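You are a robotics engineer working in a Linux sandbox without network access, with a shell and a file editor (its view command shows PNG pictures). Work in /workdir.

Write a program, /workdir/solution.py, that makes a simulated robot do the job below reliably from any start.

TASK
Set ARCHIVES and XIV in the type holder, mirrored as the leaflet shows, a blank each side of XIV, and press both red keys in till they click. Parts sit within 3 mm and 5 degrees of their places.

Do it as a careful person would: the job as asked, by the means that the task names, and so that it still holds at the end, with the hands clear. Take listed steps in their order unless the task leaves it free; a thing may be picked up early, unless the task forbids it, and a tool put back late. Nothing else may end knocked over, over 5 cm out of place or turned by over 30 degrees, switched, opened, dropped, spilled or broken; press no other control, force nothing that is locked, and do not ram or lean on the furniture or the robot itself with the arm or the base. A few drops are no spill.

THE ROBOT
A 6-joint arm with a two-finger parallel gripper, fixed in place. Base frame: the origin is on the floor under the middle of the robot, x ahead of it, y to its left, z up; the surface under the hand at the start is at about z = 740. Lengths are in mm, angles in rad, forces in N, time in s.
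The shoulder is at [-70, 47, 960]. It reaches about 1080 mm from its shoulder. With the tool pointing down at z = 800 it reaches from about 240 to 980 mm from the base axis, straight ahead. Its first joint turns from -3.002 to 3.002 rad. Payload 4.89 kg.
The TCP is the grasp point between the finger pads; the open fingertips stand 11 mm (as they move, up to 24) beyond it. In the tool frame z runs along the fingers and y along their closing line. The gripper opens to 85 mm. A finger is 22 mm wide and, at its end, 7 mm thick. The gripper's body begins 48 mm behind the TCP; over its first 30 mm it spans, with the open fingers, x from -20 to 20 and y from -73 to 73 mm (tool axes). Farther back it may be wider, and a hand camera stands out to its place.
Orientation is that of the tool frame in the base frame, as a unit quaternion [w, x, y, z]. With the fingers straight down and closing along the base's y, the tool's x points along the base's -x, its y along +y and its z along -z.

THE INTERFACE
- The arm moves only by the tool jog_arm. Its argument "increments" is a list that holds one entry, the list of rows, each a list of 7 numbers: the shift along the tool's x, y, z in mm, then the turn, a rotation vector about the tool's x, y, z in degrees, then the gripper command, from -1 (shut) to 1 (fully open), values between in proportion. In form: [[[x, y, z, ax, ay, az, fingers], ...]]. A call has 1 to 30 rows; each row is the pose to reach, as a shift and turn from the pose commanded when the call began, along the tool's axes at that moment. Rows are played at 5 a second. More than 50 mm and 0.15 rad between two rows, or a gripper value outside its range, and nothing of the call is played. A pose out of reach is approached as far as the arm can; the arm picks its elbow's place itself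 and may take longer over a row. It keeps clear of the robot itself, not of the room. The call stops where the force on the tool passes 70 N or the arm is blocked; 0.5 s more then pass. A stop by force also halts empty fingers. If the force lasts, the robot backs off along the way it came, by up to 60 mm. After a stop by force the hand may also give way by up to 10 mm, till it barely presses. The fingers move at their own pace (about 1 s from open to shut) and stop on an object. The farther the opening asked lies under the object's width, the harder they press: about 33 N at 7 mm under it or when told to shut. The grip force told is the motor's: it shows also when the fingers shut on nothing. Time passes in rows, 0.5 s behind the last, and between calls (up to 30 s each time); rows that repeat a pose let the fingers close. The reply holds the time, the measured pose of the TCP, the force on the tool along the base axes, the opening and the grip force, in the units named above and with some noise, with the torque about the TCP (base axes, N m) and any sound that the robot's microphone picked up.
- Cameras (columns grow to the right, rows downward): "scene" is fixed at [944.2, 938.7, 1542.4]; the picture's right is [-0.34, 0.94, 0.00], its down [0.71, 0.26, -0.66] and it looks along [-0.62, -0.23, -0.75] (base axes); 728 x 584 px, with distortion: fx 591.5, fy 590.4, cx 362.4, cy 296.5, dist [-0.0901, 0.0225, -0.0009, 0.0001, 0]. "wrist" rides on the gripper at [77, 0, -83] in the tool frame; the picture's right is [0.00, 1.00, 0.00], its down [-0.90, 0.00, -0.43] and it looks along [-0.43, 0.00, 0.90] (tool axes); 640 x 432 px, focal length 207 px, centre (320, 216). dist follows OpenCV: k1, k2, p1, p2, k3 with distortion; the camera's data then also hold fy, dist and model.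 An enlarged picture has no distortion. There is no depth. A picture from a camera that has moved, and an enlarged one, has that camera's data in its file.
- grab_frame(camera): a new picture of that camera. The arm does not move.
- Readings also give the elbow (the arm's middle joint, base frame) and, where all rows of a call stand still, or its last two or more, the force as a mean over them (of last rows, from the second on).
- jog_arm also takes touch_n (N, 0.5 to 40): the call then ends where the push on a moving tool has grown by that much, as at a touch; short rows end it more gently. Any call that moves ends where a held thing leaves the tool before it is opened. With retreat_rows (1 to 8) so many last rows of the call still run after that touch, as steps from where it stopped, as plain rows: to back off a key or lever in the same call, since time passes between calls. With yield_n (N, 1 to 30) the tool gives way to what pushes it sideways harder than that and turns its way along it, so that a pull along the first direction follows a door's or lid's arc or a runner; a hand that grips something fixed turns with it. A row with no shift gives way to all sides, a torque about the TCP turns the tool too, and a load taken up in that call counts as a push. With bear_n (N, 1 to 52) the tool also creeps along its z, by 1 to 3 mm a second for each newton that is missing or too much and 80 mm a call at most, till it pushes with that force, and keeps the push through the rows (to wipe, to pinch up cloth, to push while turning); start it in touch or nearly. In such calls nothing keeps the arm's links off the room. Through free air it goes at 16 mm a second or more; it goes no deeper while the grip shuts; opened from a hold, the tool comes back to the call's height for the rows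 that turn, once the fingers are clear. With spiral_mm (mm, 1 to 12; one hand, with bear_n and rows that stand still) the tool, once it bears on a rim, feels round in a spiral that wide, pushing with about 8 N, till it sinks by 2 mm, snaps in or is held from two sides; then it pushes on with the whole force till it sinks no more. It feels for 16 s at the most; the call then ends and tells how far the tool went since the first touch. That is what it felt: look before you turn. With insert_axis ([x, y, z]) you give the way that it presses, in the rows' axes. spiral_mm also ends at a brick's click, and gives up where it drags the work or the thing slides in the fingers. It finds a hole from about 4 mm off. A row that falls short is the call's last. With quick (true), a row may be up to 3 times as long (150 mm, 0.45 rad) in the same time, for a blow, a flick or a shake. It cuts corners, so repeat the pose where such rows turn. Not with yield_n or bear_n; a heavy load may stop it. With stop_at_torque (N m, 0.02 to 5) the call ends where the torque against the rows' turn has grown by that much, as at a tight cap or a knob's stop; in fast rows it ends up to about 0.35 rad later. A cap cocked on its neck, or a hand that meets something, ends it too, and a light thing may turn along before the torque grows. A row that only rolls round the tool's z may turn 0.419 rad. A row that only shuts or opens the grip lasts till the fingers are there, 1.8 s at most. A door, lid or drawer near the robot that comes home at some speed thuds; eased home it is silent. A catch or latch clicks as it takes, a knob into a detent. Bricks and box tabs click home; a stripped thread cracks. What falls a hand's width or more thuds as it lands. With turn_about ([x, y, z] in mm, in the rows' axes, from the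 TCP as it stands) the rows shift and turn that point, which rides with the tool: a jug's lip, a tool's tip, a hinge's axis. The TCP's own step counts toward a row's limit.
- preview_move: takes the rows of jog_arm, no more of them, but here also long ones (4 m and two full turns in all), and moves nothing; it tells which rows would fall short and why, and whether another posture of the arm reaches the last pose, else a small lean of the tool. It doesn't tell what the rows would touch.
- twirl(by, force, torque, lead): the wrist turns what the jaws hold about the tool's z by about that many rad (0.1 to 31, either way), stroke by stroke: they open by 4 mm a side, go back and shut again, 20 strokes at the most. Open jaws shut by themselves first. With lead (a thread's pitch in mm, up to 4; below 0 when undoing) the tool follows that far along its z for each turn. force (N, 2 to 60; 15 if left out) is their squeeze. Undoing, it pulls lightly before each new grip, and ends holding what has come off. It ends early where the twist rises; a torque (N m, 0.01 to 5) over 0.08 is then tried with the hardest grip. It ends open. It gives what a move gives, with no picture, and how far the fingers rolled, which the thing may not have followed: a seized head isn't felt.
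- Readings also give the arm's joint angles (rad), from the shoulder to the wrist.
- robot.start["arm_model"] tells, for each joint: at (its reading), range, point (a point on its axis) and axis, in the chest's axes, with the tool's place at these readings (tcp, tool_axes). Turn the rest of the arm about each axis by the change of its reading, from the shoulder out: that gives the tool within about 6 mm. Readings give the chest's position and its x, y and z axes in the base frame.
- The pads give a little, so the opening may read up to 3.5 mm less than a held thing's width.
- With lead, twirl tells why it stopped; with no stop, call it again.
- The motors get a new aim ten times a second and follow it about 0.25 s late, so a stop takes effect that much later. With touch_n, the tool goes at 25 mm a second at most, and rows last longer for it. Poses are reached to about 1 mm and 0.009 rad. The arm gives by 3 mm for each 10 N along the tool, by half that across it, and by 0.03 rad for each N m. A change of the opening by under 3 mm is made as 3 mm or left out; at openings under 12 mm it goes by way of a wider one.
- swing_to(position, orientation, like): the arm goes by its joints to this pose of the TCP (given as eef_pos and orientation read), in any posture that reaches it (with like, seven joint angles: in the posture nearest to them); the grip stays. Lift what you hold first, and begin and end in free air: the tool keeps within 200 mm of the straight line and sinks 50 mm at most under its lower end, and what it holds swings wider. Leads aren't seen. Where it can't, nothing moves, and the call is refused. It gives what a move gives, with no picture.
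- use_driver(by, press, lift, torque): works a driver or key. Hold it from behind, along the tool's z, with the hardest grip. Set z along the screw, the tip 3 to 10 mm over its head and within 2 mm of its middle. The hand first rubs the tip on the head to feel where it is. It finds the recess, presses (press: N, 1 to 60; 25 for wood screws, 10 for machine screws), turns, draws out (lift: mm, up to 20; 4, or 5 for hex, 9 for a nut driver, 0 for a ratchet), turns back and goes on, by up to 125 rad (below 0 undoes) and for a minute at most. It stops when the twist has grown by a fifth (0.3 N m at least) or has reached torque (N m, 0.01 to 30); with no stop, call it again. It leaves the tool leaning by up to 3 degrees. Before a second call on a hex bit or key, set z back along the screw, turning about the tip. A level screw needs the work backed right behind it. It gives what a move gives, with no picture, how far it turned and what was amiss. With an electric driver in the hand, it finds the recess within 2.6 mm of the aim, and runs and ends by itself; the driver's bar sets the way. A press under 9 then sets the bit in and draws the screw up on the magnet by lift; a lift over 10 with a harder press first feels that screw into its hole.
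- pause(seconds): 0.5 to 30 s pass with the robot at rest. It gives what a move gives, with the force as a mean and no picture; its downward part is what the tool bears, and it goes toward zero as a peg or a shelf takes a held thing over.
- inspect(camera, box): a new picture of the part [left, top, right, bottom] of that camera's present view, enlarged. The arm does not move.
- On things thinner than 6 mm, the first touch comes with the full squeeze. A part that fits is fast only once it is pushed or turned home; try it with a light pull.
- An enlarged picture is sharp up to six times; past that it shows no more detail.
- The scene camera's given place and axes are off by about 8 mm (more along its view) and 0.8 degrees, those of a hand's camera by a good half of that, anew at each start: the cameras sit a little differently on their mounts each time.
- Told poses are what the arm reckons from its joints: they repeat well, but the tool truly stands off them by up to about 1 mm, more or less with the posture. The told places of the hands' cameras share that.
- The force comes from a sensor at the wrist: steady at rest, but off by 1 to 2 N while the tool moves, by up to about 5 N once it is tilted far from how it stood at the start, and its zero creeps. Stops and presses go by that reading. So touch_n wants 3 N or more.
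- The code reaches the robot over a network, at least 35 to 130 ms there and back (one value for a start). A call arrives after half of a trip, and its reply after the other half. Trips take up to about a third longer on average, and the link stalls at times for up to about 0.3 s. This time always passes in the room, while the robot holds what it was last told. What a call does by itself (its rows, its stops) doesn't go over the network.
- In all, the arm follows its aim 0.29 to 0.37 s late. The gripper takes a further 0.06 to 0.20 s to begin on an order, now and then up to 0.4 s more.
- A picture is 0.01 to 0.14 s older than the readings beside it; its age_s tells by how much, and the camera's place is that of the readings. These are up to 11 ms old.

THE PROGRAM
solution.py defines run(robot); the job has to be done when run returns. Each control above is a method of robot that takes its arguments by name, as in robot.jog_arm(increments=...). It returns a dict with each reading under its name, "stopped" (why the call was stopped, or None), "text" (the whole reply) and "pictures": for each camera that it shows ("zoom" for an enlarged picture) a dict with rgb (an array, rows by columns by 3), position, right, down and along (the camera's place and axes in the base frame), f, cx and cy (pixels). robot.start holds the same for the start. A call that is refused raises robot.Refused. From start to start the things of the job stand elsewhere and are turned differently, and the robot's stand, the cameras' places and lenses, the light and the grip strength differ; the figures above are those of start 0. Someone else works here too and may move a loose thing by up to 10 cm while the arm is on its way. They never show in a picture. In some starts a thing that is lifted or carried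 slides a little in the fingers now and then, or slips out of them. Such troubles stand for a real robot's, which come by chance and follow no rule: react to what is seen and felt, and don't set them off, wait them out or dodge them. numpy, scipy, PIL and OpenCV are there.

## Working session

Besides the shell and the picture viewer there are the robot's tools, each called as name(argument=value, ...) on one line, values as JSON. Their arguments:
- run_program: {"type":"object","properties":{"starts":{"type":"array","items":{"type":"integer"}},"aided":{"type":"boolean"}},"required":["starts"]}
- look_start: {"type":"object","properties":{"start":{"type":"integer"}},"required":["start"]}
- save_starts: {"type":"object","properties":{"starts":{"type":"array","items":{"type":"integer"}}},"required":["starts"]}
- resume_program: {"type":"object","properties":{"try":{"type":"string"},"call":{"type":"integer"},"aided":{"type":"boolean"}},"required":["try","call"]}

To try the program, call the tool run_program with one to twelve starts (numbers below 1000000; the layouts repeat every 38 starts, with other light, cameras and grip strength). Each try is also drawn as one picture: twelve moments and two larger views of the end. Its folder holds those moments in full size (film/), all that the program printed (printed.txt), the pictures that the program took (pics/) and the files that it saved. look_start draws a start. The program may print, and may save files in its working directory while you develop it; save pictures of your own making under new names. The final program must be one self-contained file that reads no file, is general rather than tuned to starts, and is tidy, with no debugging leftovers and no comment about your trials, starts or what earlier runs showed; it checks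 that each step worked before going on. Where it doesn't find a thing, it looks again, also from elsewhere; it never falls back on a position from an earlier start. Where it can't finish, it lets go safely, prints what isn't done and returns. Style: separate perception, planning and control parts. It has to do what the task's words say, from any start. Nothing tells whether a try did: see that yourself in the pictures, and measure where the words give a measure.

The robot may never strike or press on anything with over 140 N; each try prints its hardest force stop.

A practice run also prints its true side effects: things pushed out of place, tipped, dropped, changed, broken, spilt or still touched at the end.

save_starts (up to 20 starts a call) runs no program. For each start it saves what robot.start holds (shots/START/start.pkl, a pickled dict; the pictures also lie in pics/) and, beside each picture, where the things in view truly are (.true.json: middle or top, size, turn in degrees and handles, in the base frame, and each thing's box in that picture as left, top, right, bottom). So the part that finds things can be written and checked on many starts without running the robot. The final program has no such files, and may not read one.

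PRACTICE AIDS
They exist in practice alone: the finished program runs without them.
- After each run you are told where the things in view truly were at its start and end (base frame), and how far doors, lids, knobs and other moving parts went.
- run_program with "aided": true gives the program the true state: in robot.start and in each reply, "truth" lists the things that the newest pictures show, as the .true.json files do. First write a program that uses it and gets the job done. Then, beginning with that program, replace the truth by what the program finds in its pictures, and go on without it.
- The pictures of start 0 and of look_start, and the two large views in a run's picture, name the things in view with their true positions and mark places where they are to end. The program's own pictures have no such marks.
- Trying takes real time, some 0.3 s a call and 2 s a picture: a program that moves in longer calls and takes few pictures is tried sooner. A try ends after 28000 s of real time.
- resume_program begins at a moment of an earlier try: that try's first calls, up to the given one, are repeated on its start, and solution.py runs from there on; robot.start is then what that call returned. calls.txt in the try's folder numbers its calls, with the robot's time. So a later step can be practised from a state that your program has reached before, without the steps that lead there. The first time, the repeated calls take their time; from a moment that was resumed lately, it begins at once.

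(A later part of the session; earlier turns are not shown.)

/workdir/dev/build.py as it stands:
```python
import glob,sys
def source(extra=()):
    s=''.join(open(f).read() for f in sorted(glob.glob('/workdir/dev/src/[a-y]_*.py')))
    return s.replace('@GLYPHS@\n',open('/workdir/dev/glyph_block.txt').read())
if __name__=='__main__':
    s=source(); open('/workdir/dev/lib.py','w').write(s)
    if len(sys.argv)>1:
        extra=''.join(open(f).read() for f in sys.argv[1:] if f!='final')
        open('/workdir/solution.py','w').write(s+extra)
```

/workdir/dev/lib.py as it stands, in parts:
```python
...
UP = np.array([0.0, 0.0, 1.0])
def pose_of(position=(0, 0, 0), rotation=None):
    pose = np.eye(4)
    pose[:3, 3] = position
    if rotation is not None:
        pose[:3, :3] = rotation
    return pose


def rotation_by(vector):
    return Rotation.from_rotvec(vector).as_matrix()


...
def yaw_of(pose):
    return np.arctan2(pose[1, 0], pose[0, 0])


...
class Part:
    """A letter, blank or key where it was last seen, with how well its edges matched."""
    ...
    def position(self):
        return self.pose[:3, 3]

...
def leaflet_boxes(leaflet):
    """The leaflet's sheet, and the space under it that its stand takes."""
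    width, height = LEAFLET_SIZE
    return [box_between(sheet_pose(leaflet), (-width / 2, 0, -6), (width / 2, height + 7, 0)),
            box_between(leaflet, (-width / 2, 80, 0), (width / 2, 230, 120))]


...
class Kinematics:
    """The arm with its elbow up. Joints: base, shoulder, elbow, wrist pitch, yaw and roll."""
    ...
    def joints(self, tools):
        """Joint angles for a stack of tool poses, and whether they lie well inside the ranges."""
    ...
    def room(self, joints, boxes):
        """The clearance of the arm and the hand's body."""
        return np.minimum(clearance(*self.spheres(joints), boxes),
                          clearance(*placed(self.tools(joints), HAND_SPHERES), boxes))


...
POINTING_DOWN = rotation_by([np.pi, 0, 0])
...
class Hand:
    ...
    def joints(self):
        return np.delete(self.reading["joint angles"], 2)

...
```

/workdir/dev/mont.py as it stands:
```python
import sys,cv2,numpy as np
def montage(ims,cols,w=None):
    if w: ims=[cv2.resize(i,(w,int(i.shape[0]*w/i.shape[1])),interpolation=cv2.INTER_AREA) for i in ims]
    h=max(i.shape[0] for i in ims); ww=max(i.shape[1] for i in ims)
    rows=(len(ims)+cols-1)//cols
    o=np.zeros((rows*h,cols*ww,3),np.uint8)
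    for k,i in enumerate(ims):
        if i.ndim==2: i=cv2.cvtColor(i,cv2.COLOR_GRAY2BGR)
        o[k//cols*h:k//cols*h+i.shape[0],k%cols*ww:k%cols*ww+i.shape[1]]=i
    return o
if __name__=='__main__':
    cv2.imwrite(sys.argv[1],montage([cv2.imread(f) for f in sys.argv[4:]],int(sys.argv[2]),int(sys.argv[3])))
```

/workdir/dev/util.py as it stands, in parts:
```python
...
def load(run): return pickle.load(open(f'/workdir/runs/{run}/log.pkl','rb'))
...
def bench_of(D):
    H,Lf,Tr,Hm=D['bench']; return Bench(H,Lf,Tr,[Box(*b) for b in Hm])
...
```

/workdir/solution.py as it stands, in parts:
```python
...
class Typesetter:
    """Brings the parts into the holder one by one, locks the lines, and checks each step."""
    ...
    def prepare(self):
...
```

View /workdir/runs/023_start26/film.png

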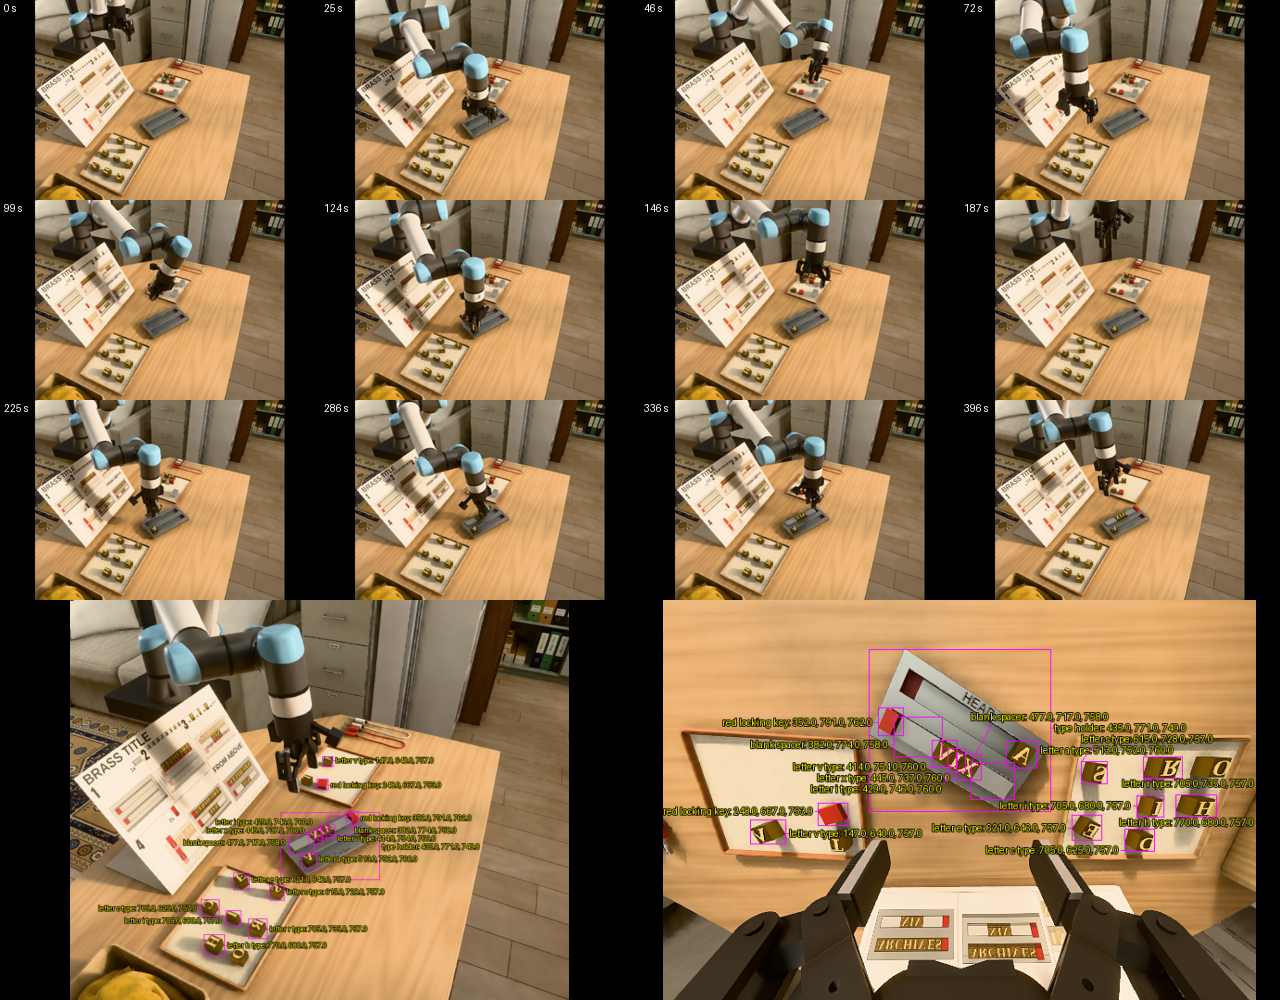

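```bash
cd /workdir && ls runs/023_start26 runs/023_start26/pics | head -40; cat dev/util.py; cat dev/t_why4.py; ls shots | head -50
```

```text
runs/023_start26:
calls.txt
film
film.png
pics
printed.txt
solution.py

runs/023_start26/pics:
000_scene.json
000_scene.png
000_wrist.json
000_wrist.png
001_scene.json
001_scene.png
004_wrist.json
004_wrist.png
007_wrist.json
007_wrist.png
009_wrist.json
009_wrist.png
012_zoom.json
012_zoom.png
014_zoom.json
014_zoom.png
017_zoom.json
017_zoom.png
019_zoom.json
019_zoom.png
022_zoom.json
022_zoom.png
025_zoom.json
025_zoom.png
026_zoom.json
026_zoom.png
027_zoom.json
027_zoom.png
028_zoom.json
028_zoom.png
030_zoom.json
import sys,pickle,json,os,time; sys.path.insert(0,'/workdir/dev')
from lib import *
from mont import montage
np.set_printoptions(suppress=True,precision=2,linewidth=180)
TOLD=pose_of(CAMERA_PLACE, rotation_by([0, -CAMERA_PITCH, 0]) @ rotation_by(np.pi / 2 * UP))
def load(run): return pickle.load(open(f'/workdir/runs/{run}/log.pkl','rb'))
def wview(e,mount=TOLD):
    p=dict(e['pic'])
    if np.asarray(p['rgb']).ndim<3: p['rgb']=cv2.imdecode(p['rgb'],1)
    v=View(p); v.rgb=p['rgb']
    if e.get('cam')=='scene': return v
    v.tool=pose_of(e['read']['eef_pos'],(v.camera@inverse(TOLD))[:3,:3]); v.camera=v.tool@mount; v.hand=hand_boxes(v.tool,e['read']['finger_gap']); return v
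def bench_of(D):
    H,Lf,Tr,Hm=D['bench']; return Bench(H,Lf,Tr,[Box(*b) for b in Hm])
def truth(s): return json.load(open(f'/workdir/shots/{s%38}/pics/000_scene.true.json'))['things']
def draw(v,pts,col=(0,255,0),im=None,k=1):
    im=cv2.resize(np.ascontiguousarray(v.rgb[...,::-1]),None,fx=k,fy=k,interpolation=cv2.INTER_CUBIC) if im is None else im
    for p in (v.project(pts)+.5)*k-.5:
        if abs(p).max()<1e4: cv2.circle(im,tuple(np.round(p).astype(int).tolist()),0 if k==1 else 1,col,-1)
    return im
def wire(box,n=40):
    c=box.corners(); return np.concatenate([np.linspace(c[i],c[j],n) for i in range(8) for j in range(i) if bin(i^j).count('1')==1])
from t_plan import *
s=22; H,P=true_parts(s); _,Lf,Tr,Hm,_=B[s]; Lf=level_pose((670.27,234.87,740),np.radians(140.59))
bench=Bench(H,Lf,Tr,[Box(*b) for b in Hm],[Part(k,H@place_in_line(l,i)) for l in (0,1) for i,k in enumerate(LINES[l][:-1])])
print('seat',(H@place_in_line(0,8))[:3,3],(H@place_in_line(1,5))[:3,3])
for axis in (0,1):
  for lean in range(-50,51,10):
    out=[]
    for tilt in (0,-2.5,2.5,-5,5):
      best=-99
      for flip in (0,np.pi):
        R=H[:3,:3]@rotation_by(np.radians(tilt)*np.eye(3)[1-axis])@rotation_by(np.radians(lean)*np.eye(3)[axis])@rotation_by((flip+(np.pi/2 if axis==0 else 0))*UP)@POINTING_DOWN
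        T=pose_of((H@place_in_line(0,8))[:3,3]+12*UP-R[:,2]*10,R); q,ok=arm.joints(T[None])
        if q[0,2]>0.05: best=max(best,arm.room(q,leaflet_boxes(Lf))[0]); e=q[0,2]
      out.append('%4.0f(%.2f)'%(best,e) if best>-99 else '     -    ')
    print(axis,lean,*out)
0
1
10
12
13
14
15
16
17
18
2
20
21
22
23
24
3
4
5
6
7
8
9
```

```bash
cd /workdir/dev && cat t_plan.py | head -40; cat t_why3.py; ls ../runs | tail -30; python3 - <<'EOF'
import pickle
d=pickle.load(open('/workdir/shots/4/start.pkl','rb')); print(d['arm_model']); print(d['chest position'])
EOF
```

```text
from util import *
B=pickle.load(open('bench_all.pkl','rb')); arm=Kinematics([60,0,960])
def true_parts(s):
    P=[]
    for t in truth(s):
        n=t['name']
        if 'holder' in n: H=level_pose((*t['centre'][:2],758),np.radians(t['yaw'])); continue
        kind=n.split()[1].upper() if 'letter' in n else 'blank' if 'blank' in n else 'key' if 'key' in n else None
        if kind is None: continue
        R=rotation_by(np.radians(t['yaw'])*UP)@(rotation_by([0,-np.pi/2,0]) if t['tilt']>45 else np.eye(3))
        P.append(Part(kind,resting_pose(kind,R,t['centre'],t['foot_top_z'][0])))
    return H,P
def lean(T): return round(np.degrees(np.arctan2(T[2,0],-T[2,2])))
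if __name__=='__main__':
  for s in map(int,sys.argv[1:]):
    H,P=true_parts(s); _,Lf,Tr,Hm,_=B[s]
    if s not in (1,4,12,16,18,22,23,24):
        t=max(Tr,key=lambda t:abs(apply(inverse(Lf),t[:3,3])[0]-100)); t=min(Tr,key=lambda t:apply(inverse(Lf),t[:3,3])[0]); F=t if t[:3,0]@Lf[:3,0]<0 else t@level_pose((0,0,0),np.pi)
        Hm=[(b.pose,b.half) for b in (box_between(F,(168,-115,0),(340,115,90)),box_between(F,(200,-100,90),(340,100,130)))]
    bench=Bench(H,Lf@pose_of((2.8,-1.5,0)),Tr,[Box(*b) for b in Hm],P); loose=list(P); out=[]; t0=time.time()
    for line,i in [(0,i) for i in range(8)]+[(1,i) for i in range(5)]+[(0,8),(1,5)]:
        kind=LINES[line][i]; place=H@place_in_line(line,i); txt=kind
        for _ in range(4):
            plans=[p for q in loose if q.kind==kind and (p:=plan_transfer(arm,bench,q,place))]
            if not plans: txt+=' FAIL'; q=[q for q in loose if q.kind==kind][0]; q.pose=place; loose.remove(q); break
            p=min(plans,key=lambda p:p.cost); room=lambda T: arm.room(arm.joints(T[None])[0],bench.tall_boxes())[0]; r=min(room(p.part.pose@p.grasp),room(p.target@p.grasp)); txt+=' (%s%d>%d%s)'%('' if p.square else 'SKEW ',lean(p.part.pose@p.grasp),lean(p.target@p.grasp),' r%.0f'%r if r<12 else '')
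            p.part.pose=p.target
            if p.final and abs(p.target[2,2])<.9999: txt+='T'
            if p.final: p.part.pose=place; loose.remove(p.part); break
        out.append(txt if txt.count('(')>1 else txt.replace(' (0>0)',''))
    print(s,'%.0fs'%(time.time()-t0),'; '.join(out))
from t_plan import *
for s,what in ((4,'I'),):
    H,P=true_parts(s); _,Lf,Tr,Hm,_=B[s]; q=max([p for p in P if p.kind==what],key=lambda p:p.position[0])
    print(s,q.position,np.degrees(yaw_of(q.pose)),q.pose[2,:3],apply(inverse(Lf),q.position))
    rows=[]
    for yaw,ln,sk in itertools.product(range(0,360,6),range(-35,66,5),range(-30,31,5)):
        R=rotation_by(np.radians(yaw)*UP)@POINTING_DOWN@rotation_by([0,-np.radians(ln),0])@rotation_by([np.radians(sk),0,0])
        rows.append((pose_of(q.position-R[:,2]*17+2*UP,R),yaw,ln,sk,np.degrees(np.arccos(min(1,abs(q.pose[:3,:3].T@R[:,1]).max())))))
    T=np.array([r[0] for r in rows]); I=np.array([r[1:] for r in rows]); j,ok=arm.joints(T)
    a=arm.room(j,leaflet_boxes(Lf)); h=arm.room(j,[Box(*b) for b in Hm]) if s==4 else a*0+15
    for sk in (0,5,10,15,20,25,30):
        for lim in (15,28,46):
            m=ok&(abs(I[:,2])==sk)&(I[:,3]<lim)
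            if m.any():
                i=np.flatnonzero(m)[np.minimum(a,h)[m].argmax()]; print('  skew',sk,'lim',lim,I[i],j[i],'arm %.0f hamper %.0f'%(a[i],h[i]))
018_start7
018_start8
019_start10
019_start12
019_start13
019_start9
020_start0
020_start14
020_start15
020_start16
020_start17
020_start18
021_start1
021_start15
021_start20
021_start21
021_start23
021_start24
022_start24
022_start42
022_start47
022_start48
022_start50
022_start51
023_start25
023_start26
023_start27
023_start28
023_start29
023_start30
{'at': [0.50283, 0.02566, 0.0, 1.94412, 1.96803, 1.57097, 0.50283], 'range': [[-2.96706, 2.96706], [-1.65806, 1.95477], [0.0, 0.0], [0.03491, 2.86234], [-1.15192, 4.76475], [-2.96706, 2.96706], [-3.05433, 3.05433]], 'point': [[60.0, 0.0, 0.0], [-6.5, 120.9, 0.0], [-6.5, 120.9, 0.0], [66.2, 11.4, 424.9], [382.7, 185.5, 272.6], [321.4, 296.7, 272.6], [408.9, 344.8, 172.4]], 'axis': [[0.0, 0.0, 1.0], [-0.4819, 0.8762, 0.0], [0.0, 0.0, 0.0], [-0.4819, 0.8762, 0.0], [0.4819, -0.8762, 0.0], [-0.8762, -0.4819, 0.0018], [-0.0016, -0.001, -1.0]], 'slides': [False, False, False, False, False, False, False], 'tcp': [408.7, 344.7, 30.3], 'tool_axes': [[-1.0, 0.0, 0.0016], [0.0, 1.0, -0.001], [-0.0016, -0.001, -1.0]]}
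[0.1, -0.1, 959.9]
```

```bash
cd /workdir/dev && cp ../solution.py sol_023.py && cat > x_prep.py <<'EOF'
Typesetter.work = lambda self: self.prepare()
EOF
python3 build.py x_trace.py x_prep.py
```

```text
(no output)
```

run_program(starts=[26,42], aided=true)

```text
start 26: the program ran to its end; ended at 131 s after 72 calls; force stops 0; side effects: none; picture: runs/024_start26/film.png
truly, at the start (base frame, mm): type holder middle [435.0, 771.0, 749.0], turned -30.0 degrees; letter a type middle [770.0, 625.0, 757.0], turned 180.0 degrees; letter r type middle [705.0, 735.0, 757.0], turned 180.0 degrees; letter c type middle [705.0, 625.0, 757.0], turned 180.0 degrees; letter h type middle [770.0, 680.0, 757.0], turned 180.0 degrees; letter i type middle [705.0, 680.0, 757.0], turned 180.0 degrees; letter v type middle [147.0, 640.0, 757.0], turned 15.0 degrees; letter e type middle [621.0, 646.0, 757.0], turned -22.0 degrees; letter s type middle [615.0, 728.0, 757.0], turned -6.0 degrees; blank spacer middle [230.0, 736.0, 755.0], turned 176.0 degrees; letter x type middle [92.0, 634.0, 757.0], turned 176.0 degrees; letter i type middle [662.0, 678.0, 757.0], turned -144.0 degrees; letter v type middle [99.0, 676.0, 757.0], turned -110.0 degrees; blank spacer middle [130.0, 742.0, 755.0], turned 176.0 degrees; red locking key middle [248.0, 667.0, 753.0], turned 5.0 degrees; red locking key middle [141.0, 686.0, 759.0], turned 176.0 degrees
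truly, at the end (base frame, mm): type holder middle [435.0, 771.0, 749.0], turned -30.0 degrees; letter a type middle [770.0, 625.0, 757.0], turned 180.0 degrees; letter r type middle [705.0, 735.0, 757.0], turned 180.0 degrees; letter c type middle [705.0, 625.0, 757.0], turned 180.0 degrees; letter h type middle [770.0, 680.0, 757.0], turned 180.0 degrees; letter i type middle [705.0, 680.0, 757.0], turned 180.0 degrees; letter v type middle [147.0, 640.0, 757.0], turned 15.0 degrees; letter e type middle [621.0, 646.0, 757.0], turned -22.0 degrees; letter s type middle [615.0, 728.0, 757.0], turned -6.0 degrees; blank spacer middle [230.0, 736.0, 755.0], turned 176.0 degrees; letter x type middle [92.0, 634.0, 757.0], turned 176.0 degrees; letter i type middle [662.0, 678.0, 757.0], turned -144.0 degrees; letter v type middle [99.0, 676.0, 757.0], turned -110.0 degrees; blank spacer middle [160.0, 738.0, 755.0], turned 176.0 degrees; red locking key middle [248.0, 667.0, 753.0], turned 5.0 degrees; red locking key middle [141.0, 686.0, 759.0], turned 176.0 degrees
Not done: A in line 1, R in line 1, C in line 1, H in line 1, I in line 1, V in line 1, E in line 1, S in line 1, blank in line 2, X in line 2, I in line 2, V in line 2, blank in line 2, key in line 1, key in line 2, click of key 1, click of key 2.
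JUDGE A:BAD[285.3  16.7  -2.5],210,0 R:BAD[197.7  79.4  -2.5],210,0 C:BAD[274.6 -15.8  -2.5],210,0 H:BAD[325.8  64.3  -2.5],210,0 I:BAD[251.9   8.6  -2.5],66,0 V:BAD[-157.5 -281.8   -2.5],45,0 E:BAD[271.6 -39.7  -2.5],8,0 S:BAD[243.7  28.4  -2.5],24,0 blank:BAD[-223.3 -108.4   -2.8],26,0 X:BAD[-253.
END CPU 42 calls 72 pics 42 t 130.4 leant []

start 42: the program ran to its end; ended at 81 s after 46 calls; force stops 0; side effects: none; picture: runs/024_start42/film.png
truly, at the start (base frame, mm): type holder middle [343.0, 801.0, 749.0], turned 4.0 degrees; letter a type middle [680.0, 689.0, 757.0], turned -168.0 degrees; letter r type middle [594.0, 784.0, 757.0], turned -168.0 degrees; letter c type middle [617.0, 676.0, 757.0], turned -168.0 degrees; letter h type middle [643.0, 744.0, 757.0], turned -75.0 degrees; letter i type middle [724.0, 790.0, 752.0], turned -2.0 degrees; letter v type middle [10.0, 736.0, 757.0], turned 4.0 degrees; letter e type middle [528.0, 653.0, 757.0], turned 162.0 degrees; letter s type middle [511.0, 754.0, 757.0], turned 119.0 degrees; blank spacer middle [135.0, 785.0, 755.0], turned 180.0 degrees; letter x type middle [4.0, 675.0, 757.0], turned 180.0 degrees; letter i type middle [542.0, 716.0, 757.0], turned -168.0 degrees; letter v type middle [105.0, 683.0, 757.0], turned 165.0 degrees; blank spacer middle [35.0, 785.0, 755.0], turned 180.0 degrees; red locking key middle [137.0, 731.0, 753.0], turned 161.0 degrees; red locking key middle [173.0, 734.0, 753.0], turned -21.0 degrees
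truly, at the end (base frame, mm): type holder middle [343.0, 801.0, 749.0], turned 4.0 degrees; letter a type middle [680.0, 689.0, 757.0], turned -168.0 degrees; letter r type middle [594.0, 784.0, 757.0], turned -168.0 degrees; letter c type middle [617.0, 676.0, 757.0], turned -168.0 degrees; letter h type middle [643.0, 744.0, 757.0], turned -75.0 degrees; letter i type middle [724.0, 790.0, 752.0], turned -2.0 degrees; letter v type middle [10.0, 736.0, 757.0], turned 4.0 degrees; letter e type middle [528.0, 653.0, 757.0], turned 162.0 degrees; letter s type middle [511.0, 754.0, 757.0], turned 119.0 degrees; blank spacer middle [135.0, 785.0, 755.0], turned 180.0 degrees; letter x type middle [4.0, 675.0, 757.0], turned 180.0 degrees; letter i type middle [542.0, 716.0, 757.0], turned -168.0 degrees; letter v type middle [105.0, 683.0, 757.0], turned 165.0 degrees; blank spacer middle [35.0, 785.0, 755.0], turned 180.0 degrees; red locking key middle [137.0, 731.0, 753.0], turned 161.0 degrees; red locking key middle [173.0, 734.0, 753.0], turned -21.0 degrees
Not done: A in line 1, R in line 1, C in line 1, H in line 1, I in line 1, V in line 1, E in line 1, S in line 1, blank in line 2, X in line 2, I in line 2, V in line 2, blank in line 2, key in line 1, key in line 2, click of key 1, click of key 2.
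JUDGE A:BAD[ 250.5 -159.6   -2.5],188,0 R:BAD[195.1 -58.9  -2.5],188,0 C:BAD[ 232.4 -168.2   -2.5],188,0 H:BAD[ 285.5 -102.2   -2.5],-79,0 I:BAD[ 201.4 -123.1   -2.5],8,0 V:BAD[-219.3 -125.5   -2.5],161,0 E:BAD[ 222.3 -184.9   -2.5],158,0 S:BAD[230.6 -83.   -2.5],115,0 blank:BAD[-271.9   22.9   -2.8
END CPU 21 calls 46 pics 26 t 81.2 leant []
```

```bash
cd /workdir/dev && python3 build.py final && cat > t_far.py <<'EOF'
from util import *
def setup(run):
    D=load(run); b=bench_of(D); b.parts=[Part(k,p) for k,p in D['parts']]; return Kinematics(D['base']),b
if __name__=='__main__':
  for run,kinds in (('024_start26','RH'),('024_start42','I')):
    arm,b=setup(run); print(run,'leaflet',b.leaflet[:3,3],np.degrees(yaw_of(b.leaflet)),'trays',[(t[:2,3],np.degrees(yaw_of(t))) for t in b.trays],[ (c.pose[:3,3],c.half) for c in b.clutter])
    print([(p.kind,p.position.round()) for p in b.parts])
    for what in kinds:
      q=max([p for p in b.parts if p.kind==what],key=lambda p:p.position[0]); print(what,q.position,q.pose[:3,:3].round(2).tolist())
      rows=[]
      for yaw,ln,sk in itertools.product(range(0,360,6),range(-70,81,5),range(-45,46,5)):
        R=rotation_by(np.radians(yaw)*UP)@POINTING_DOWN@rotation_by([0,-np.radians(ln),0])@rotation_by([np.radians(sk),0,0])
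        rows.append((pose_of(q.position-R[:,2]*17+2*UP,R),yaw,ln,sk,np.degrees(np.arccos(min(1,abs(q.pose[:3,:3].T@R[:,1]).max())))))
      T=np.array([r[0] for r in rows]); I=np.array([r[1:] for r in rows]); j,ok=arm.joints(T)
      ok2=(j[:,2]>0.06)&(j[:,4]>.2)&(j[:,4]<2.9)&(j[:,3]>-1.1)&(j[:,3]<4.7)
      for name,o in (('std',ok),('wide',ok2)):
        a=np.full(len(T),-99.);h=a.copy(); a[o]=arm.room(j[o],leaflet_boxes(b.leaflet)); h[o]=arm.room(j[o],b.clutter)
        for sk in (0,5,10,15,20,30,45):
          for lim in (3,15,28,46):
            m=o&(abs(I[:,2])==sk)&(I[:,3]<lim)
            if m.any():
                i=np.flatnonzero(m)[np.minimum(a,h)[m].argmax()]; print('  ',name,'skew',sk,'lim',lim,I[i],j[i],'leaflet/table %.0f hamper %.0f'%(a[i],h[i]))
EOF
python3 t_far.py
```

```text
024_start26 leaflet [494.41 528.5  740.  ] -179.4931919380065 trays [(array([173.88, 680.71]), np.float64(176.03018799988993)), (array([703.68, 670.8 ]), np.float64(-0.6168413702196407))] [(array([956.71, 651.76, 785.  ]), array([ 89.  , 125.49,  45.  ])), (array([973.2 , 652.16, 850.  ]), array([72.5 , 84.51, 20.  ]))]
[('X', array([ 90., 634., 756.])), ('T', array([252., 623., 756.])), ('V', array([ 98., 676., 756.])), ('V', array([145., 639., 756.])), ('key', array([247., 666., 752.])), ('key', array([139., 686., 759.])), ('blank', array([228., 735., 755.])), ('H', array([769., 680., 756.])), ('R', array([704., 735., 756.])), ('A', array([769., 625., 756.])), ('E', array([620., 646., 756.])), ('O', array([770., 735., 756.])), ('C', array([704., 625., 756.])), ('S', array([614., 728., 756.])), ('I', array([704., 680., 756.])), ('I', array([661., 678., 756.])), ('blank', array([160., 738., 755.]))]
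R [704.39 734.98 756.5 ] [[-1.0, -0.01, 0.0], [0.01, -1.0, 0.0], [0.0, 0.0, 1.0]]
   std skew 0 lim 3 [  0.   -35.     0.     0.46] [ 0.83  1.35  0.55  2.34  2.01 -2.42] leaflet/table -23 hamper 15
   std skew 0 lim 15 [192.    30.     0.    12.46] [0.79 1.3  0.63 2.38 1.85 0.51] leaflet/table -14 hamper 15
   std skew 0 lim 28 [ 24.   -25.     0.    24.46] [ 0.75  1.28  0.63  2.32  1.71 -2.84] leaflet/table -13 hamper 15
   std skew 0 lim 46 [ 24.   -25.     0.    24.46] [ 0.75  1.28  0.63  2.32  1.71 -2.84] leaflet/table -13 hamper 15
   std skew 5 lim 3 [354.  -70.    5.    1.9] [ 0.91  1.64  0.38  3.05  2.42 -2.69] leaflet/table -43 hamper -43
   std skew 5 lim 15 [186.   25.   -5.    9.7] [0.76 1.3  0.59 2.29 1.76 0.6 ] leaflet/table -13 hamper 15
   std skew 5 lim 28 [ 12.   -25.     5.    15.26] [ 0.75  1.28  0.63  2.33  1.71 -2.65] leaflet/table -13 hamper 15
   std skew 5 lim 46 [ 12.   -25.     5.    15.26] [ 0.75  1.28  0.63  2.33  1.71 -2.65] leaflet/table -13 hamper 15
   std skew 10 lim 3 [258.    80.   -10.     2.41] [ 0.48  1.66  0.49  3.38  0.54 -0.27] leaflet/table -96 hamper -96
   std skew 10 lim 15 [180.    25.   -10.    10.21] [0.76 1.27 0.66 2.37 1.73 0.68] leaflet/table -13 hamper 15
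   std skew 10 lim 28 [180.    25.   -10.    10.21] [0.76 1.27 0.66 2.37 1.73 0.68] leaflet/table -13 hamper 15
   std skew 10 lim 46 [222.   25.   10.   39.1] [0.76 1.28 0.63 2.35 1.76 0.03] leaflet/table -12 hamper 15
   std skew 15 lim 15 [348.   -25.    15.    14.47] [ 0.76  1.27  0.68  2.42  1.76 -2.27] leaflet/table -13 hamper 15
   std skew 15 lim 28 [162.    20.   -15.    18.61] [0.76 1.29 0.59 2.29 1.74 0.99] leaflet/table -13 hamper 15
   std skew 15 lim 46 [ 60.   -20.   -15.    37.18] [0.75 1.29 0.61 2.3  1.72 2.86] leaflet/table -13 hamper 15
   std skew 20 lim 15 [162.    45.   -20.    14.33] [0.84 1.33 0.77 2.82 2.06 0.82] leaflet/table -33 hamper 5
   std skew 20 lim 28 [ 78.   -15.   -20.    25.44] [0.75 1.28 0.62 2.31 1.71 2.55] leaflet/table -13 hamper 15
   std skew 20 lim 46 [ 66.   -20.   -20.    35.43] [0.77 1.28 0.66 2.38 1.77 2.77] leaflet/table -13 hamper 15
   std skew 30 lim 15 [ 30.   -65.   -30.    12.52] [ 0.92  1.63  0.37  2.97  2.44 -2.89] leaflet/table -40 hamper -33
   std skew 30 lim 28 [ 66.   -40.    30.    22.73] [0.51 1.38 0.54 2.14 0.75 2.4 ] leaflet/table -28 hamper 15
   std skew 30 lim 46 [108.     0.   -30.    34.77] [0.77 1.27 0.68 2.43 1.79 1.97] leaflet/table -14 hamper 15
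   std skew 45 lim 15 [ 48.   -70.    45.    14.09] [0.47 1.6  0.53 3.11 0.45 2.85] leaflet/table -66 hamper -66
   std skew 45 lim 28 [312.  -60.   45.   21.7] [ 0.91  1.6   0.46  3.09  2.38 -2.34] leaflet/table -41 hamper -40
   std skew 45 lim 46 [ 96.   -5.  -45.   44.8] [0.83 1.31 0.78 2.77 2.   2.17] leaflet/table -27 hamper 11
   wide skew 0 lim 3 [  0.   -35.     0.     0.46] [ 0.83  1.35  0.55  2.34  2.01 -2.42] leaflet/table -23 hamper 15
   wide skew 0 lim 15 [192.    30.     0.    12.46] [0.79 1.3  0.63 2.38 1.85 0.51] leaflet/table -14 hamper 15
   wide skew 0 lim 28 [ 24.   -25.     0.    24.46] [ 0.75  1.28  0.63  2.32  1.71 -2.84] leaflet/table -13 hamper 15
   wide skew 0 lim 46 [ 24.   -25.     0.    24.46] [ 0.75  1.28  0.63  2.32  1.71 -2.84] leaflet/table -13 hamper 15
   wide skew 5 lim 3 [354.  -70.    5.    1.9] [ 0.91  1.64  0.38  3.05  2.42 -2.69] leaflet/table -43 hamper -43
   wide skew 5 lim 15 [186.   25.   -5.    9.7] [0.76 1.3  0.59 2.29 1.76 0.6 ] leaflet/table -13 hamper 15
   wide skew 5 lim 28 [ 12.   -25.     5.    15.26] [ 0.75  1.28  0.63  2.33  1.71 -2.65] leaflet/table -13 hamper 15
   wide skew 5 lim 46 [ 12.   -25.     5.    15.26] [ 0.75  1.28  0.63  2.33  1.71 -2.65] leaflet/table -13 hamper 15
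   wide skew 10 lim 3 [258.    80.   -10.     2.41] [ 0.48  1.66  0.49  3.38  0.54 -0.27] leaflet/table -96 hamper -96
   wide skew 10 lim 15 [180.    25.   -10.    10.21] [0.76 1.27 0.66 2.37 1.73 0.68] leaflet/table -13 hamper 15
   wide skew 10 lim 28 [180.    25.   -10.    10.21] [0.76 1.27 0.66 2.37 1.73 0.68] leaflet/table -13 hamper 15
   wide skew 10 lim 46 [ 42.  -25.  -10.   39.1] [ 0.76  1.28  0.63  2.35  1.76 -3.11] leaflet/table -12 hamper 15
   wide skew 15 lim 15 [348.   -25.    15.    14.47] [ 0.76  1.27  0.68  2.42  1.76 -2.27] leaflet/table -13 hamper 15
   wide skew 15 lim 28 [162.    20.   -15.    18.61] [0.76 1.29 0.59 2.29 1.74 0.99] leaflet/table -13 hamper 15
   wide skew 15 lim 46 [ 60.   -20.   -15.    37.18] [0.75 1.29 0.61 2.3  1.72 2.86] leaflet/table -13 hamper 15
   wide skew 20 lim 15 [162.    45.   -20.    14.33] [0.84 1.33 0.77 2.82 2.06 0.82] leaflet/table -33 hamper 5
   wide skew 20 lim 28 [ 78.   -15.   -20.    25.44] [0.75 1.28 0.62 2.31 1.71 2.55] leaflet/table -13 hamper 15
   wide skew 20 lim 46 [ 66.   -20.   -20.    35.43] [0.77 1.28 0.66 2.38 1.77 2.77] leaflet/table -13 hamper 15
   wide skew 30 lim 15 [ 24.   -60.   -30.    14.63] [ 0.93  1.65  0.24  2.66  2.5  -2.72] leaflet/table -40 hamper -1
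   wide skew 30 lim 28 [ 84.   -60.    30.    25.34] [0.47 1.6  0.16 1.72 0.45 1.81] leaflet/table -26 hamper 6
   wide skew 30 lim 46 [108.     0.   -30.    34.77] [0.77 1.27 0.68 2.43 1.79 1.97] leaflet/table -14 hamper 15
   wide skew 45 lim 15 [ 48.   -70.    45.    14.09] [0.47 1.6  0.53 3.11 0.45 2.85] leaflet/table -66 hamper -66
   wide skew 45 lim 28 [ 48.   -60.   -45.    21.99] [ 0.91  1.63  0.39  3.02  2.42 -3.08] leaflet/table -38 hamper -38
   wide skew 45 lim 46 [ 60.   -40.    45.    32.94] [0.48 1.55 0.2  1.76 0.57 2.28] leaflet/table -26 hamper 7
H [769.38 679.59 756.5 ] [[-1.0, -0.0, 0.0], [0.0, -1.0, 0.0], [0.0, 0.0, 1.0]]
   std skew 0 lim 3 [ 90.   -30.     0.     0.24] [0.51 1.33 0.5  2.11 1.12 2.14] leaflet/table -21 hamper 15
   std skew 0 lim 15 [ 96.   -35.     0.     6.24] [0.48 1.35 0.49 2.1  1.01 2.02] leaflet/table -13 hamper 15
   std skew 0 lim 28 [ 96.   -35.     0.     6.24] [0.48 1.35 0.49 2.1  1.01 2.02] leaflet/table -13 hamper 15
   std skew 0 lim 46 [ 96.   -35.     0.     6.24] [0.48 1.35 0.49 2.1  1.01 2.02] leaflet/table -13 hamper 15
   std skew 5 lim 3 [174.    70.    -5.     2.01] [0.81 1.6  0.47 3.16 2.33 0.38] leaflet/table -54 hamper -52
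   std skew 5 lim 15 [282.    30.     5.    10.65] [ 0.51  1.35  0.48  2.08  1.1  -1.19] leaflet/table -18 hamper 15
   std skew 5 lim 28 [114.   -60.    -5.    20.06] [0.39 1.5  0.36 1.99 0.53 1.67] leaflet/table -13 hamper 3
   std skew 5 lim 46 [114.   -60.    -5.    20.06] [0.39 1.5  0.36 1.99 0.53 1.67] leaflet/table -13 hamper 3
   std skew 10 lim 15 [264.    40.   -10.     7.68] [ 0.46  1.37  0.51  2.12  0.89 -0.99] leaflet/table -17 hamper 14
   std skew 10 lim 28 [120.  -60.  -10.   22.1] [0.39 1.51 0.35 1.98 0.52 1.61] leaflet/table -12 hamper 3
   std skew 10 lim 46 [120.  -60.  -10.   22.1] [0.39 1.51 0.35 1.98 0.52 1.61] leaflet/table -12 hamper 3
   std skew 15 lim 15 [ 78.  -40.   15.   11.6] [0.45 1.38 0.49 2.1  0.86 2.22] leaflet/table -19 hamper 13
   std skew 15 lim 28 [ 66.   -30.    15.    20.58] [0.49 1.35 0.5  2.1  1.05 2.48] leaflet/table -13 hamper 15
   std skew 15 lim 46 [ 66.   -30.    15.    20.58] [0.49 1.35 0.5  2.1  1.05 2.48] leaflet/table -13 hamper 15
   std skew 20 lim 15 [ 78.   -45.    20.    14.24] [0.43 1.43 0.42 2.03 0.74 2.14] leaflet/table -26 hamper 8
   std skew 20 lim 28 [ 60.   -30.    20.    25.76] [0.48 1.35 0.5  2.11 1.   2.56] leaflet/table -14 hamper 15
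   std skew 20 lim 46 [132.   -35.   -20.    34.15] [0.46 1.37 0.49 2.09 0.91 1.49] leaflet/table -13 hamper 15
   std skew 30 lim 15 [246.    60.   -30.    14.74] [ 0.39  1.46  0.58  2.46  0.49 -0.82] leaflet/table -39 hamper -35
   std skew 30 lim 28 [ 72.   -55.    30.    18.25] [0.39 1.49 0.4  2.05 0.53 2.09] leaflet/table -17 hamper 4
   std skew 30 lim 46 [156.   -20.   -30.    43.64] [0.48 1.36 0.49 2.09 1.   1.07] leaflet/table -14 hamper 15
   std skew 45 lim 15 [ 42.  -70.   45.   14.7] [0.38 1.62 0.5  3.12 0.47 2.88] leaflet/table -68 hamper -68
   std skew 45 lim 28 [ 54.   -50.    45.    27.08] [0.38 1.5  0.42 2.11 0.48 2.31] leaflet/table -19 hamper 5
   std skew 45 lim 46 [186.   -10.   -45.    44.25] [0.43 1.44 0.38 1.97 0.78 0.47] leaflet/table -19 hamper 3
   wide skew 0 lim 3 [ 90.   -30.     0.     0.24] [0.51 1.33 0.5  2.11 1.12 2.14] leaflet/table -21 hamper 15
   wide skew 0 lim 15 [ 96.   -35.     0.     6.24] [0.48 1.35 0.49 2.1  1.01 2.02] leaflet/table -13 hamper 15
   wide skew 0 lim 28 [108.   -70.     0.    18.24] [0.37 1.56 0.35 2.06 0.35 1.73] leaflet/table -11 hamper -9
   wide skew 0 lim 46 [108.   -70.     0.    18.24] [0.37 1.56 0.35 2.06 0.35 1.73] leaflet/table -11 hamper -9
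   wide skew 5 lim 3 [174.    70.    -5.     2.01] [0.81 1.6  0.47 3.16 2.33 0.38] leaflet/table -54 hamper -52
   wide skew 5 lim 15 [282.    30.     5.    10.65] [ 0.51  1.35  0.48  2.08  1.1  -1.19] leaflet/table -18 hamper 15
   wide skew 5 lim 28 [114.   -70.    -5.    19.61] [0.37 1.57 0.32 2.01 0.35 1.67] leaflet/table -9 hamper -9
   wide skew 5 lim 46 [114.   -70.    -5.    19.61] [0.37 1.57 0.32 2.01 0.35 1.67] leaflet/table -9 hamper -9
   wide skew 10 lim 3 [282.    80.    10.     2.95] [ 0.37  1.81  0.15  3.05  0.38 -0.48] leaflet/table -89 hamper -89
   wide skew 10 lim 15 [264.    40.   -10.     7.68] [ 0.46  1.37  0.51  2.12  0.89 -0.99] leaflet/table -17 hamper 14
   wide skew 10 lim 28 [120.   -65.   -10.    21.56] [0.38 1.55 0.32 1.97 0.43 1.6 ] leaflet/table -10 hamper 1
   wide skew 10 lim 46 [120.   -65.   -10.    21.56] [0.38 1.55 0.32 1.97 0.43 1.6 ] leaflet/table -10 hamper 1
   wide skew 15 lim 15 [ 78.  -40.   15.   11.6] [0.45 1.38 0.49 2.1  0.86 2.22] leaflet/table -19 hamper 13
   wide skew 15 lim 28 [126.  -65.  -15.   23.4] [0.38 1.56 0.29 1.93 0.42 1.54] leaflet/table -8 hamper 1
   wide skew 15 lim 46 [126.  -65.  -15.   23.4] [0.38 1.56 0.29 1.93 0.42 1.54] leaflet/table -8 hamper 1
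   wide skew 20 lim 15 [ 84.   -70.    20.    14.72] [0.37 1.56 0.42 2.27 0.34 2.01] leaflet/table -19 hamper -12
   wide skew 20 lim 28 [132.  -65.  -20.   25.3] [0.38 1.58 0.26 1.89 0.41 1.47] leaflet/table -5 hamper -1
   wide skew 20 lim 46 [132.  -65.  -20.   25.3] [0.38 1.58 0.26 1.89 0.41 1.47] leaflet/table -5 hamper -1
   wide skew 30 lim 15 [ 72.   -70.    30.    14.52] [0.37 1.57 0.43 2.4  0.33 2.17] leaflet/table -22 hamper -15
   wide skew 30 lim 28 [ 78.   -65.    30.    19.91] [0.37 1.6  0.22 1.86 0.37 1.84] leaflet/table -5 hamper -5
   wide skew 30 lim 46 [ 78.   -65.    30.    19.91] [0.37 1.6  0.22 1.86 0.37 1.84] leaflet/table -5 hamper -5
   wide skew 45 lim 15 [ 48.   -70.    45.    14.07] [0.37 1.64 0.41 2.91 0.38 2.71] leaflet/table -58 hamper -58
   wide skew 45 lim 28 [ 60.   -55.    45.    25.66] [0.38 1.59 0.22 1.84 0.42 2.07] leaflet/table -3 hamper 0
   wide skew 45 lim 46 [ 60.   -55.    45.    25.66] [0.38 1.59 0.22 1.84 0.42 2.07] leaflet/table -3 hamper 0
024_start42 leaflet [343.29 569.52 740.  ] 179.53041734744755 trays [(array([ 84.95, 724.62]), np.float64(-0.027471905564287347)), (array([606.24, 725.4 ]), np.float64(11.973827604902361))] [(array([861.69, 710.58, 785.  ]), array([ 89. , 118.4,  45. ])), (array([878.18, 710.96, 850.  ]), array([72.5, 91.6, 20. ]))]
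[('X', array([  4., 675., 756.])), ('V', array([ 10., 736., 756.])), ('T', array([167., 675., 756.])), ('V', array([106., 683., 756.])), ('key', array([173., 734., 752.])), ('key', array([137., 731., 752.])), ('blank', array([135., 785., 755.])), ('blank', array([ 35., 785., 755.])), ('H', array([643., 744., 756.])), ('R', array([594., 784., 756.])), ('A', array([680., 690., 756.])), ('E', array([527., 653., 756.])), ('O', array([657., 797., 756.])), ('C', array([617., 676., 756.])), ('I', array([541., 716., 756.])), ('S', array([511., 754., 756.])), ('I', array([724., 790., 752.]))]
I [724.22 790.4  751.5 ] [[1.0, 0.04, 0.0], [-0.04, 1.0, 0.0], [0.0, 0.0, 1.0]]
   std skew 0 lim 3 [ 90.  -60.    0.    2.3] [0.55 1.56 0.39 2.69 0.74 2.46] leaflet/table -5 hamper -28
   std skew 0 lim 15 [ 84.  -60.    0.    3.7] [0.57 1.52 0.5  2.85 0.83 2.58] leaflet/table -16 hamper -20
   std skew 0 lim 28 [ 84.  -60.    0.    3.7] [0.57 1.52 0.5  2.85 0.83 2.58] leaflet/table -16 hamper -20
   std skew 0 lim 46 [ 84.  -60.    0.    3.7] [0.57 1.52 0.5  2.85 0.83 2.58] leaflet/table -16 hamper -20
   std skew 5 lim 3 [ 84.   -60.     5.     2.58] [0.55 1.56 0.4  2.7  0.74 2.52] leaflet/table -5 hamper -27
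   std skew 5 lim 15 [ 78.   -60.     5.     5.92] [0.57 1.52 0.5  2.85 0.83 2.64] leaflet/table -16 hamper -19
   std skew 5 lim 28 [ 78.   -60.     5.     5.92] [0.57 1.52 0.5  2.85 0.83 2.64] leaflet/table -16 hamper -19
   std skew 5 lim 46 [ 78.   -60.     5.     5.92] [0.57 1.52 0.5  2.85 0.83 2.64] leaflet/table -16 hamper -19
   std skew 10 lim 15 [ 72.  -60.   10.    8.6] [0.57 1.52 0.5  2.87 0.83 2.7 ] leaflet/table -16 hamper -18
   std skew 10 lim 28 [ 72.  -60.   10.    8.6] [0.57 1.52 0.5  2.87 0.83 2.7 ] leaflet/table -16 hamper -18
   std skew 10 lim 46 [ 72.  -60.   10.    8.6] [0.57 1.52 0.5  2.87 0.83 2.7 ] leaflet/table -16 hamper -18
   std skew 15 lim 15 [ 66.   -60.    15.    11.38] [0.57 1.53 0.5  2.89 0.83 2.76] leaflet/table -15 hamper -17
   std skew 15 lim 28 [ 66.   -60.    15.    11.38] [0.57 1.53 0.5  2.89 0.83 2.76] leaflet/table -15 hamper -17
   std skew 15 lim 46 [ 66.   -60.    15.    11.38] [0.57 1.53 0.5  2.89 0.83 2.76] leaflet/table -15 hamper -17
   std skew 20 lim 15 [ 60.   -60.    20.    14.14] [0.57 1.54 0.5  2.91 0.82 2.82] leaflet/table -14 hamper -16
   std skew 20 lim 28 [ 60.   -60.    20.    14.14] [0.57 1.54 0.5  2.91 0.82 2.82] leaflet/table -14 hamper -16
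   std skew 20 lim 46 [ 60.   -60.    20.    14.14] [0.57 1.54 0.5  2.91 0.82 2.82] leaflet/table -14 hamper -16
   std skew 30 lim 15 [114.   -60.   -30.    14.48] [0.57 1.55 0.51 3.01 0.84 2.42] leaflet/table -20 hamper -20
   std skew 30 lim 28 [120.   -55.   -30.    18.03] [0.56 1.53 0.48 2.83 0.81 2.23] leaflet/table -14 hamper -19
   std skew 30 lim 46 [120.   -55.   -30.    18.03] [0.56 1.53 0.48 2.83 0.81 2.23] leaflet/table -14 hamper -19
   std skew 45 lim 28 [132.   -50.   -45.    27.82] [0.58 1.53 0.54 3.   0.87 2.16] leaflet/table -17 hamper -13
   std skew 45 lim 46 [210.    35.   -45.    43.89] [0.56 1.52 0.41 2.57 0.81 0.05] leaflet/table -15 hamper -13
   wide skew 0 lim 3 [ 90.  -65.    0.    2.3] [0.54 1.63 0.32 2.78 0.68 2.53] leaflet/table -15 hamper -28
   wide skew 0 lim 15 [ 84.  -60.    0.    3.7] [0.57 1.52 0.5  2.85 0.83 2.58] leaflet/table -16 hamper -20
   wide skew 0 lim 28 [ 84.  -60.    0.    3.7] [0.57 1.52 0.5  2.85 0.83 2.58] leaflet/table -16 hamper -20
   wide skew 0 lim 46 [ 84.  -60.    0.    3.7] [0.57 1.52 0.5  2.85 0.83 2.58] leaflet/table -16 hamper -20
   wide skew 5 lim 3 [ 84.   -65.     5.     2.27] [0.54 1.63 0.33 2.8  0.69 2.58] leaflet/table -16 hamper -27
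   wide skew 5 lim 15 [ 78.   -60.     5.     5.92] [0.57 1.52 0.5  2.85 0.83 2.64] leaflet/table -16 hamper -19
   wide skew 5 lim 28 [ 78.   -60.     5.     5.92] [0.57 1.52 0.5  2.85 0.83 2.64] leaflet/table -16 hamper -19
   wide skew 5 lim 46 [ 78.   -60.     5.     5.92] [0.57 1.52 0.5  2.85 0.83 2.64] leaflet/table -16 hamper -19
   wide skew 10 lim 15 [ 72.  -60.   10.    8.6] [0.57 1.52 0.5  2.87 0.83 2.7 ] leaflet/table -16 hamper -18
   wide skew 10 lim 28 [ 72.  -60.   10.    8.6] [0.57 1.52 0.5  2.87 0.83 2.7 ] leaflet/table -16 hamper -18
   wide skew 10 lim 46 [ 72.  -60.   10.    8.6] [0.57 1.52 0.5  2.87 0.83 2.7 ] leaflet/table -16 hamper -18
   wide skew 15 lim 15 [ 66.   -60.    15.    11.38] [0.57 1.53 0.5  2.89 0.83 2.76] leaflet/table -15 hamper -17
   wide skew 15 lim 28 [ 66.   -60.    15.    11.38] [0.57 1.53 0.5  2.89 0.83 2.76] leaflet/table -15 hamper -17
   wide skew 15 lim 46 [ 66.   -60.    15.    11.38] [0.57 1.53 0.5  2.89 0.83 2.76] leaflet/table -15 hamper -17
   wide skew 20 lim 15 [ 60.   -60.    20.    14.14] [0.57 1.54 0.5  2.91 0.82 2.82] leaflet/table -14 hamper -16
   wide skew 20 lim 28 [ 60.   -60.    20.    14.14] [0.57 1.54 0.5  2.91 0.82 2.82] leaflet/table -14 hamper -16
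   wide skew 20 lim 46 [ 60.   -60.    20.    14.14] [0.57 1.54 0.5  2.91 0.82 2.82] leaflet/table -14 hamper -16
   wide skew 30 lim 15 [114.   -60.   -30.    14.48] [0.57 1.55 0.51 3.01 0.84 2.42] leaflet/table -20 hamper -20
   wide skew 30 lim 28 [ 48.   -55.    30.    21.88] [0.57 1.52 0.51 2.87 0.84 2.94] leaflet/table -17 hamper -15
   wide skew 30 lim 46 [ 48.   -55.    30.    21.88] [0.57 1.52 0.51 2.87 0.84 2.94] leaflet/table -17 hamper -15
   wide skew 45 lim 15 [126.   -70.   -45.    14.82] [0.56 1.77 0.21 3.2  0.78 2.63] leaflet/table -81 hamper -81
   wide skew 45 lim 28 [132.   -50.   -45.    27.82] [0.58 1.53 0.54 3.   0.87 2.16] leaflet/table -17 hamper -13
   wide skew 45 lim 46 [ 30.   -50.    45.    33.31] [ 0.57  1.55  0.5   2.94  0.82 -3.1 ] leaflet/table -13 hamper -11
```

```bash
cd /workdir && grep -rh -o "[^.]*leant[^.]*\." runs/*/printed.txt runs/*/trace.txt runs/*/calls.txt 2>/dev/null | cut -c1-260 | sort | uniq -c | sort -rn | head -8; cat dev/x_leaf3.py | head -60; python3 - <<'EOF'
import json
d=json.load(open('/workdir/shots/4/pics/000_scene.true.json'))
print(d.keys())
for t in d['things']: print(t['name'],t['centre'],t.get('size'))
EOF
```

```text
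def run(robot):
    hand = Hand(robot); arm = hand.arm; out = []
    down = np.array([0, 1, 0, 1, 0, 0.])
    four = any('holder' in t['name'] and t['centre'][0] < 500 for t in robot.start['truth'])
    x, y, yaw = (343.38, 568.15, 179.61) if four else (670.27, 234.87, 140.59)
    S = level_pose((x, y, 740), np.radians(yaw)) @ pose_of(rotation=rotation_by([np.radians(60.1), 0, 0]))
    sheet = box_between(S, (-210.5, 5, -4), (210.5, 306.5, 0))
    def gap(q, big):
        c, r = arm.spheres(q[None]); d = (sheet.distance(c[0]) - r).min() - (5 if big else 0)
        if big:
            side, elbow, wrist = [a[0] for a in arm._chain(q[None])[:3]]
            pts = np.array([elbow + 160 * side, elbow + 100 * side, elbow + 30 * side, wrist + 0.05 * (elbow - wrist)])
            d = min(d, (sheet.distance(pts) - (100, 100, 95, 105)).min())
        return d
    hand.line(shifted(hand.tool, 150 * UP))
    turns = (0.66, 0.76, 0.86, 1.0, 1.15, 1.3) if four else (-0.12, -0.02, 0.1, 0.25, 0.42, 0.56)
    for turn in turns:
        for bend in (0.4, 0.62, 0.85, 1.05):
            q = np.array([turn, 0.7, bend, 0.7 + bend + 0.9, 1.57, 0.5])
            while gap(q, True) > 0 and q[1] < 1.45: q += 0.002 * down
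            if q[1] >= 1.45 or arm.tools(q[None])[0, 2, 3] < 870: continue
            hand.travel(arm.tools((q - 0.12 * down)[None])[0], [])
            hand.line(arm.tools(q[None])[0], step=12, hold=1); rows = []
            for i in range(40):
                text = [l for l in hand.reading['text'].splitlines() if 'leant' in l]
                rows.append((hand.joints, hand.reading['elbow'], text))
                if text or hand.reading['stopped'] or gap(q, False) < -4 or hand.tool[2, 3] < 840: break
                q = q + 0.005 * down; hand.line(arm.tools(q[None])[0], hold=1)
            hand.line(arm.tools((q - 0.2 * down)[None])[0], step=25)
            out.append((turn, bend, rows)); hand.scene_view()
            print(turn, bend, i, 'gap %.0f' % gap(hand.joints * 0 + rows[-1][0], False), ' '.join(text)[4:].replace(' leant on something, up to', ''))
    import pickle; pickle.dump(out, open('probe.pkl', 'wb'))
dict_keys(['time_s', 'things'])
type holder [343.0, 801.0, 749.0] [208.0, 107.0, 18.0]
letter a type [680.0, 689.0, 757.0] [23.0, 25.0, 23.0]
letter r type [594.0, 784.0, 757.0] [24.0, 25.0, 23.0]
letter c type [617.0, 676.0, 757.0] [20.0, 25.0, 23.0]
letter h type [643.0, 744.0, 757.0] [25.0, 25.0, 23.0]
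letter i type [724.0, 790.0, 752.0] [12.0, 25.0, 23.0]
letter v type [10.0, 736.0, 757.0] [23.0, 25.0, 23.0]
letter e type [528.0, 653.0, 757.0] [20.0, 25.0, 23.0]
letter s type [511.0, 754.0, 757.0] [16.0, 25.0, 23.0]
blank spacer [135.0, 785.0, 755.0] [52.0, 25.0, 20.0]
letter x type [4.0, 675.0, 757.0] [23.0, 25.0, 23.0]
letter i type [542.0, 716.0, 757.0] [12.0, 25.0, 23.0]
letter v type [105.0, 683.0, 757.0] [23.0, 25.0, 23.0]
blank spacer [35.0, 785.0, 755.0] [52.0, 25.0, 20.0]
red locking key [137.0, 731.0, 753.0] [15.0, 25.0, 28.0]
red locking key [173.0, 734.0, 753.0] [15.0, 25.0, 28.0]
```

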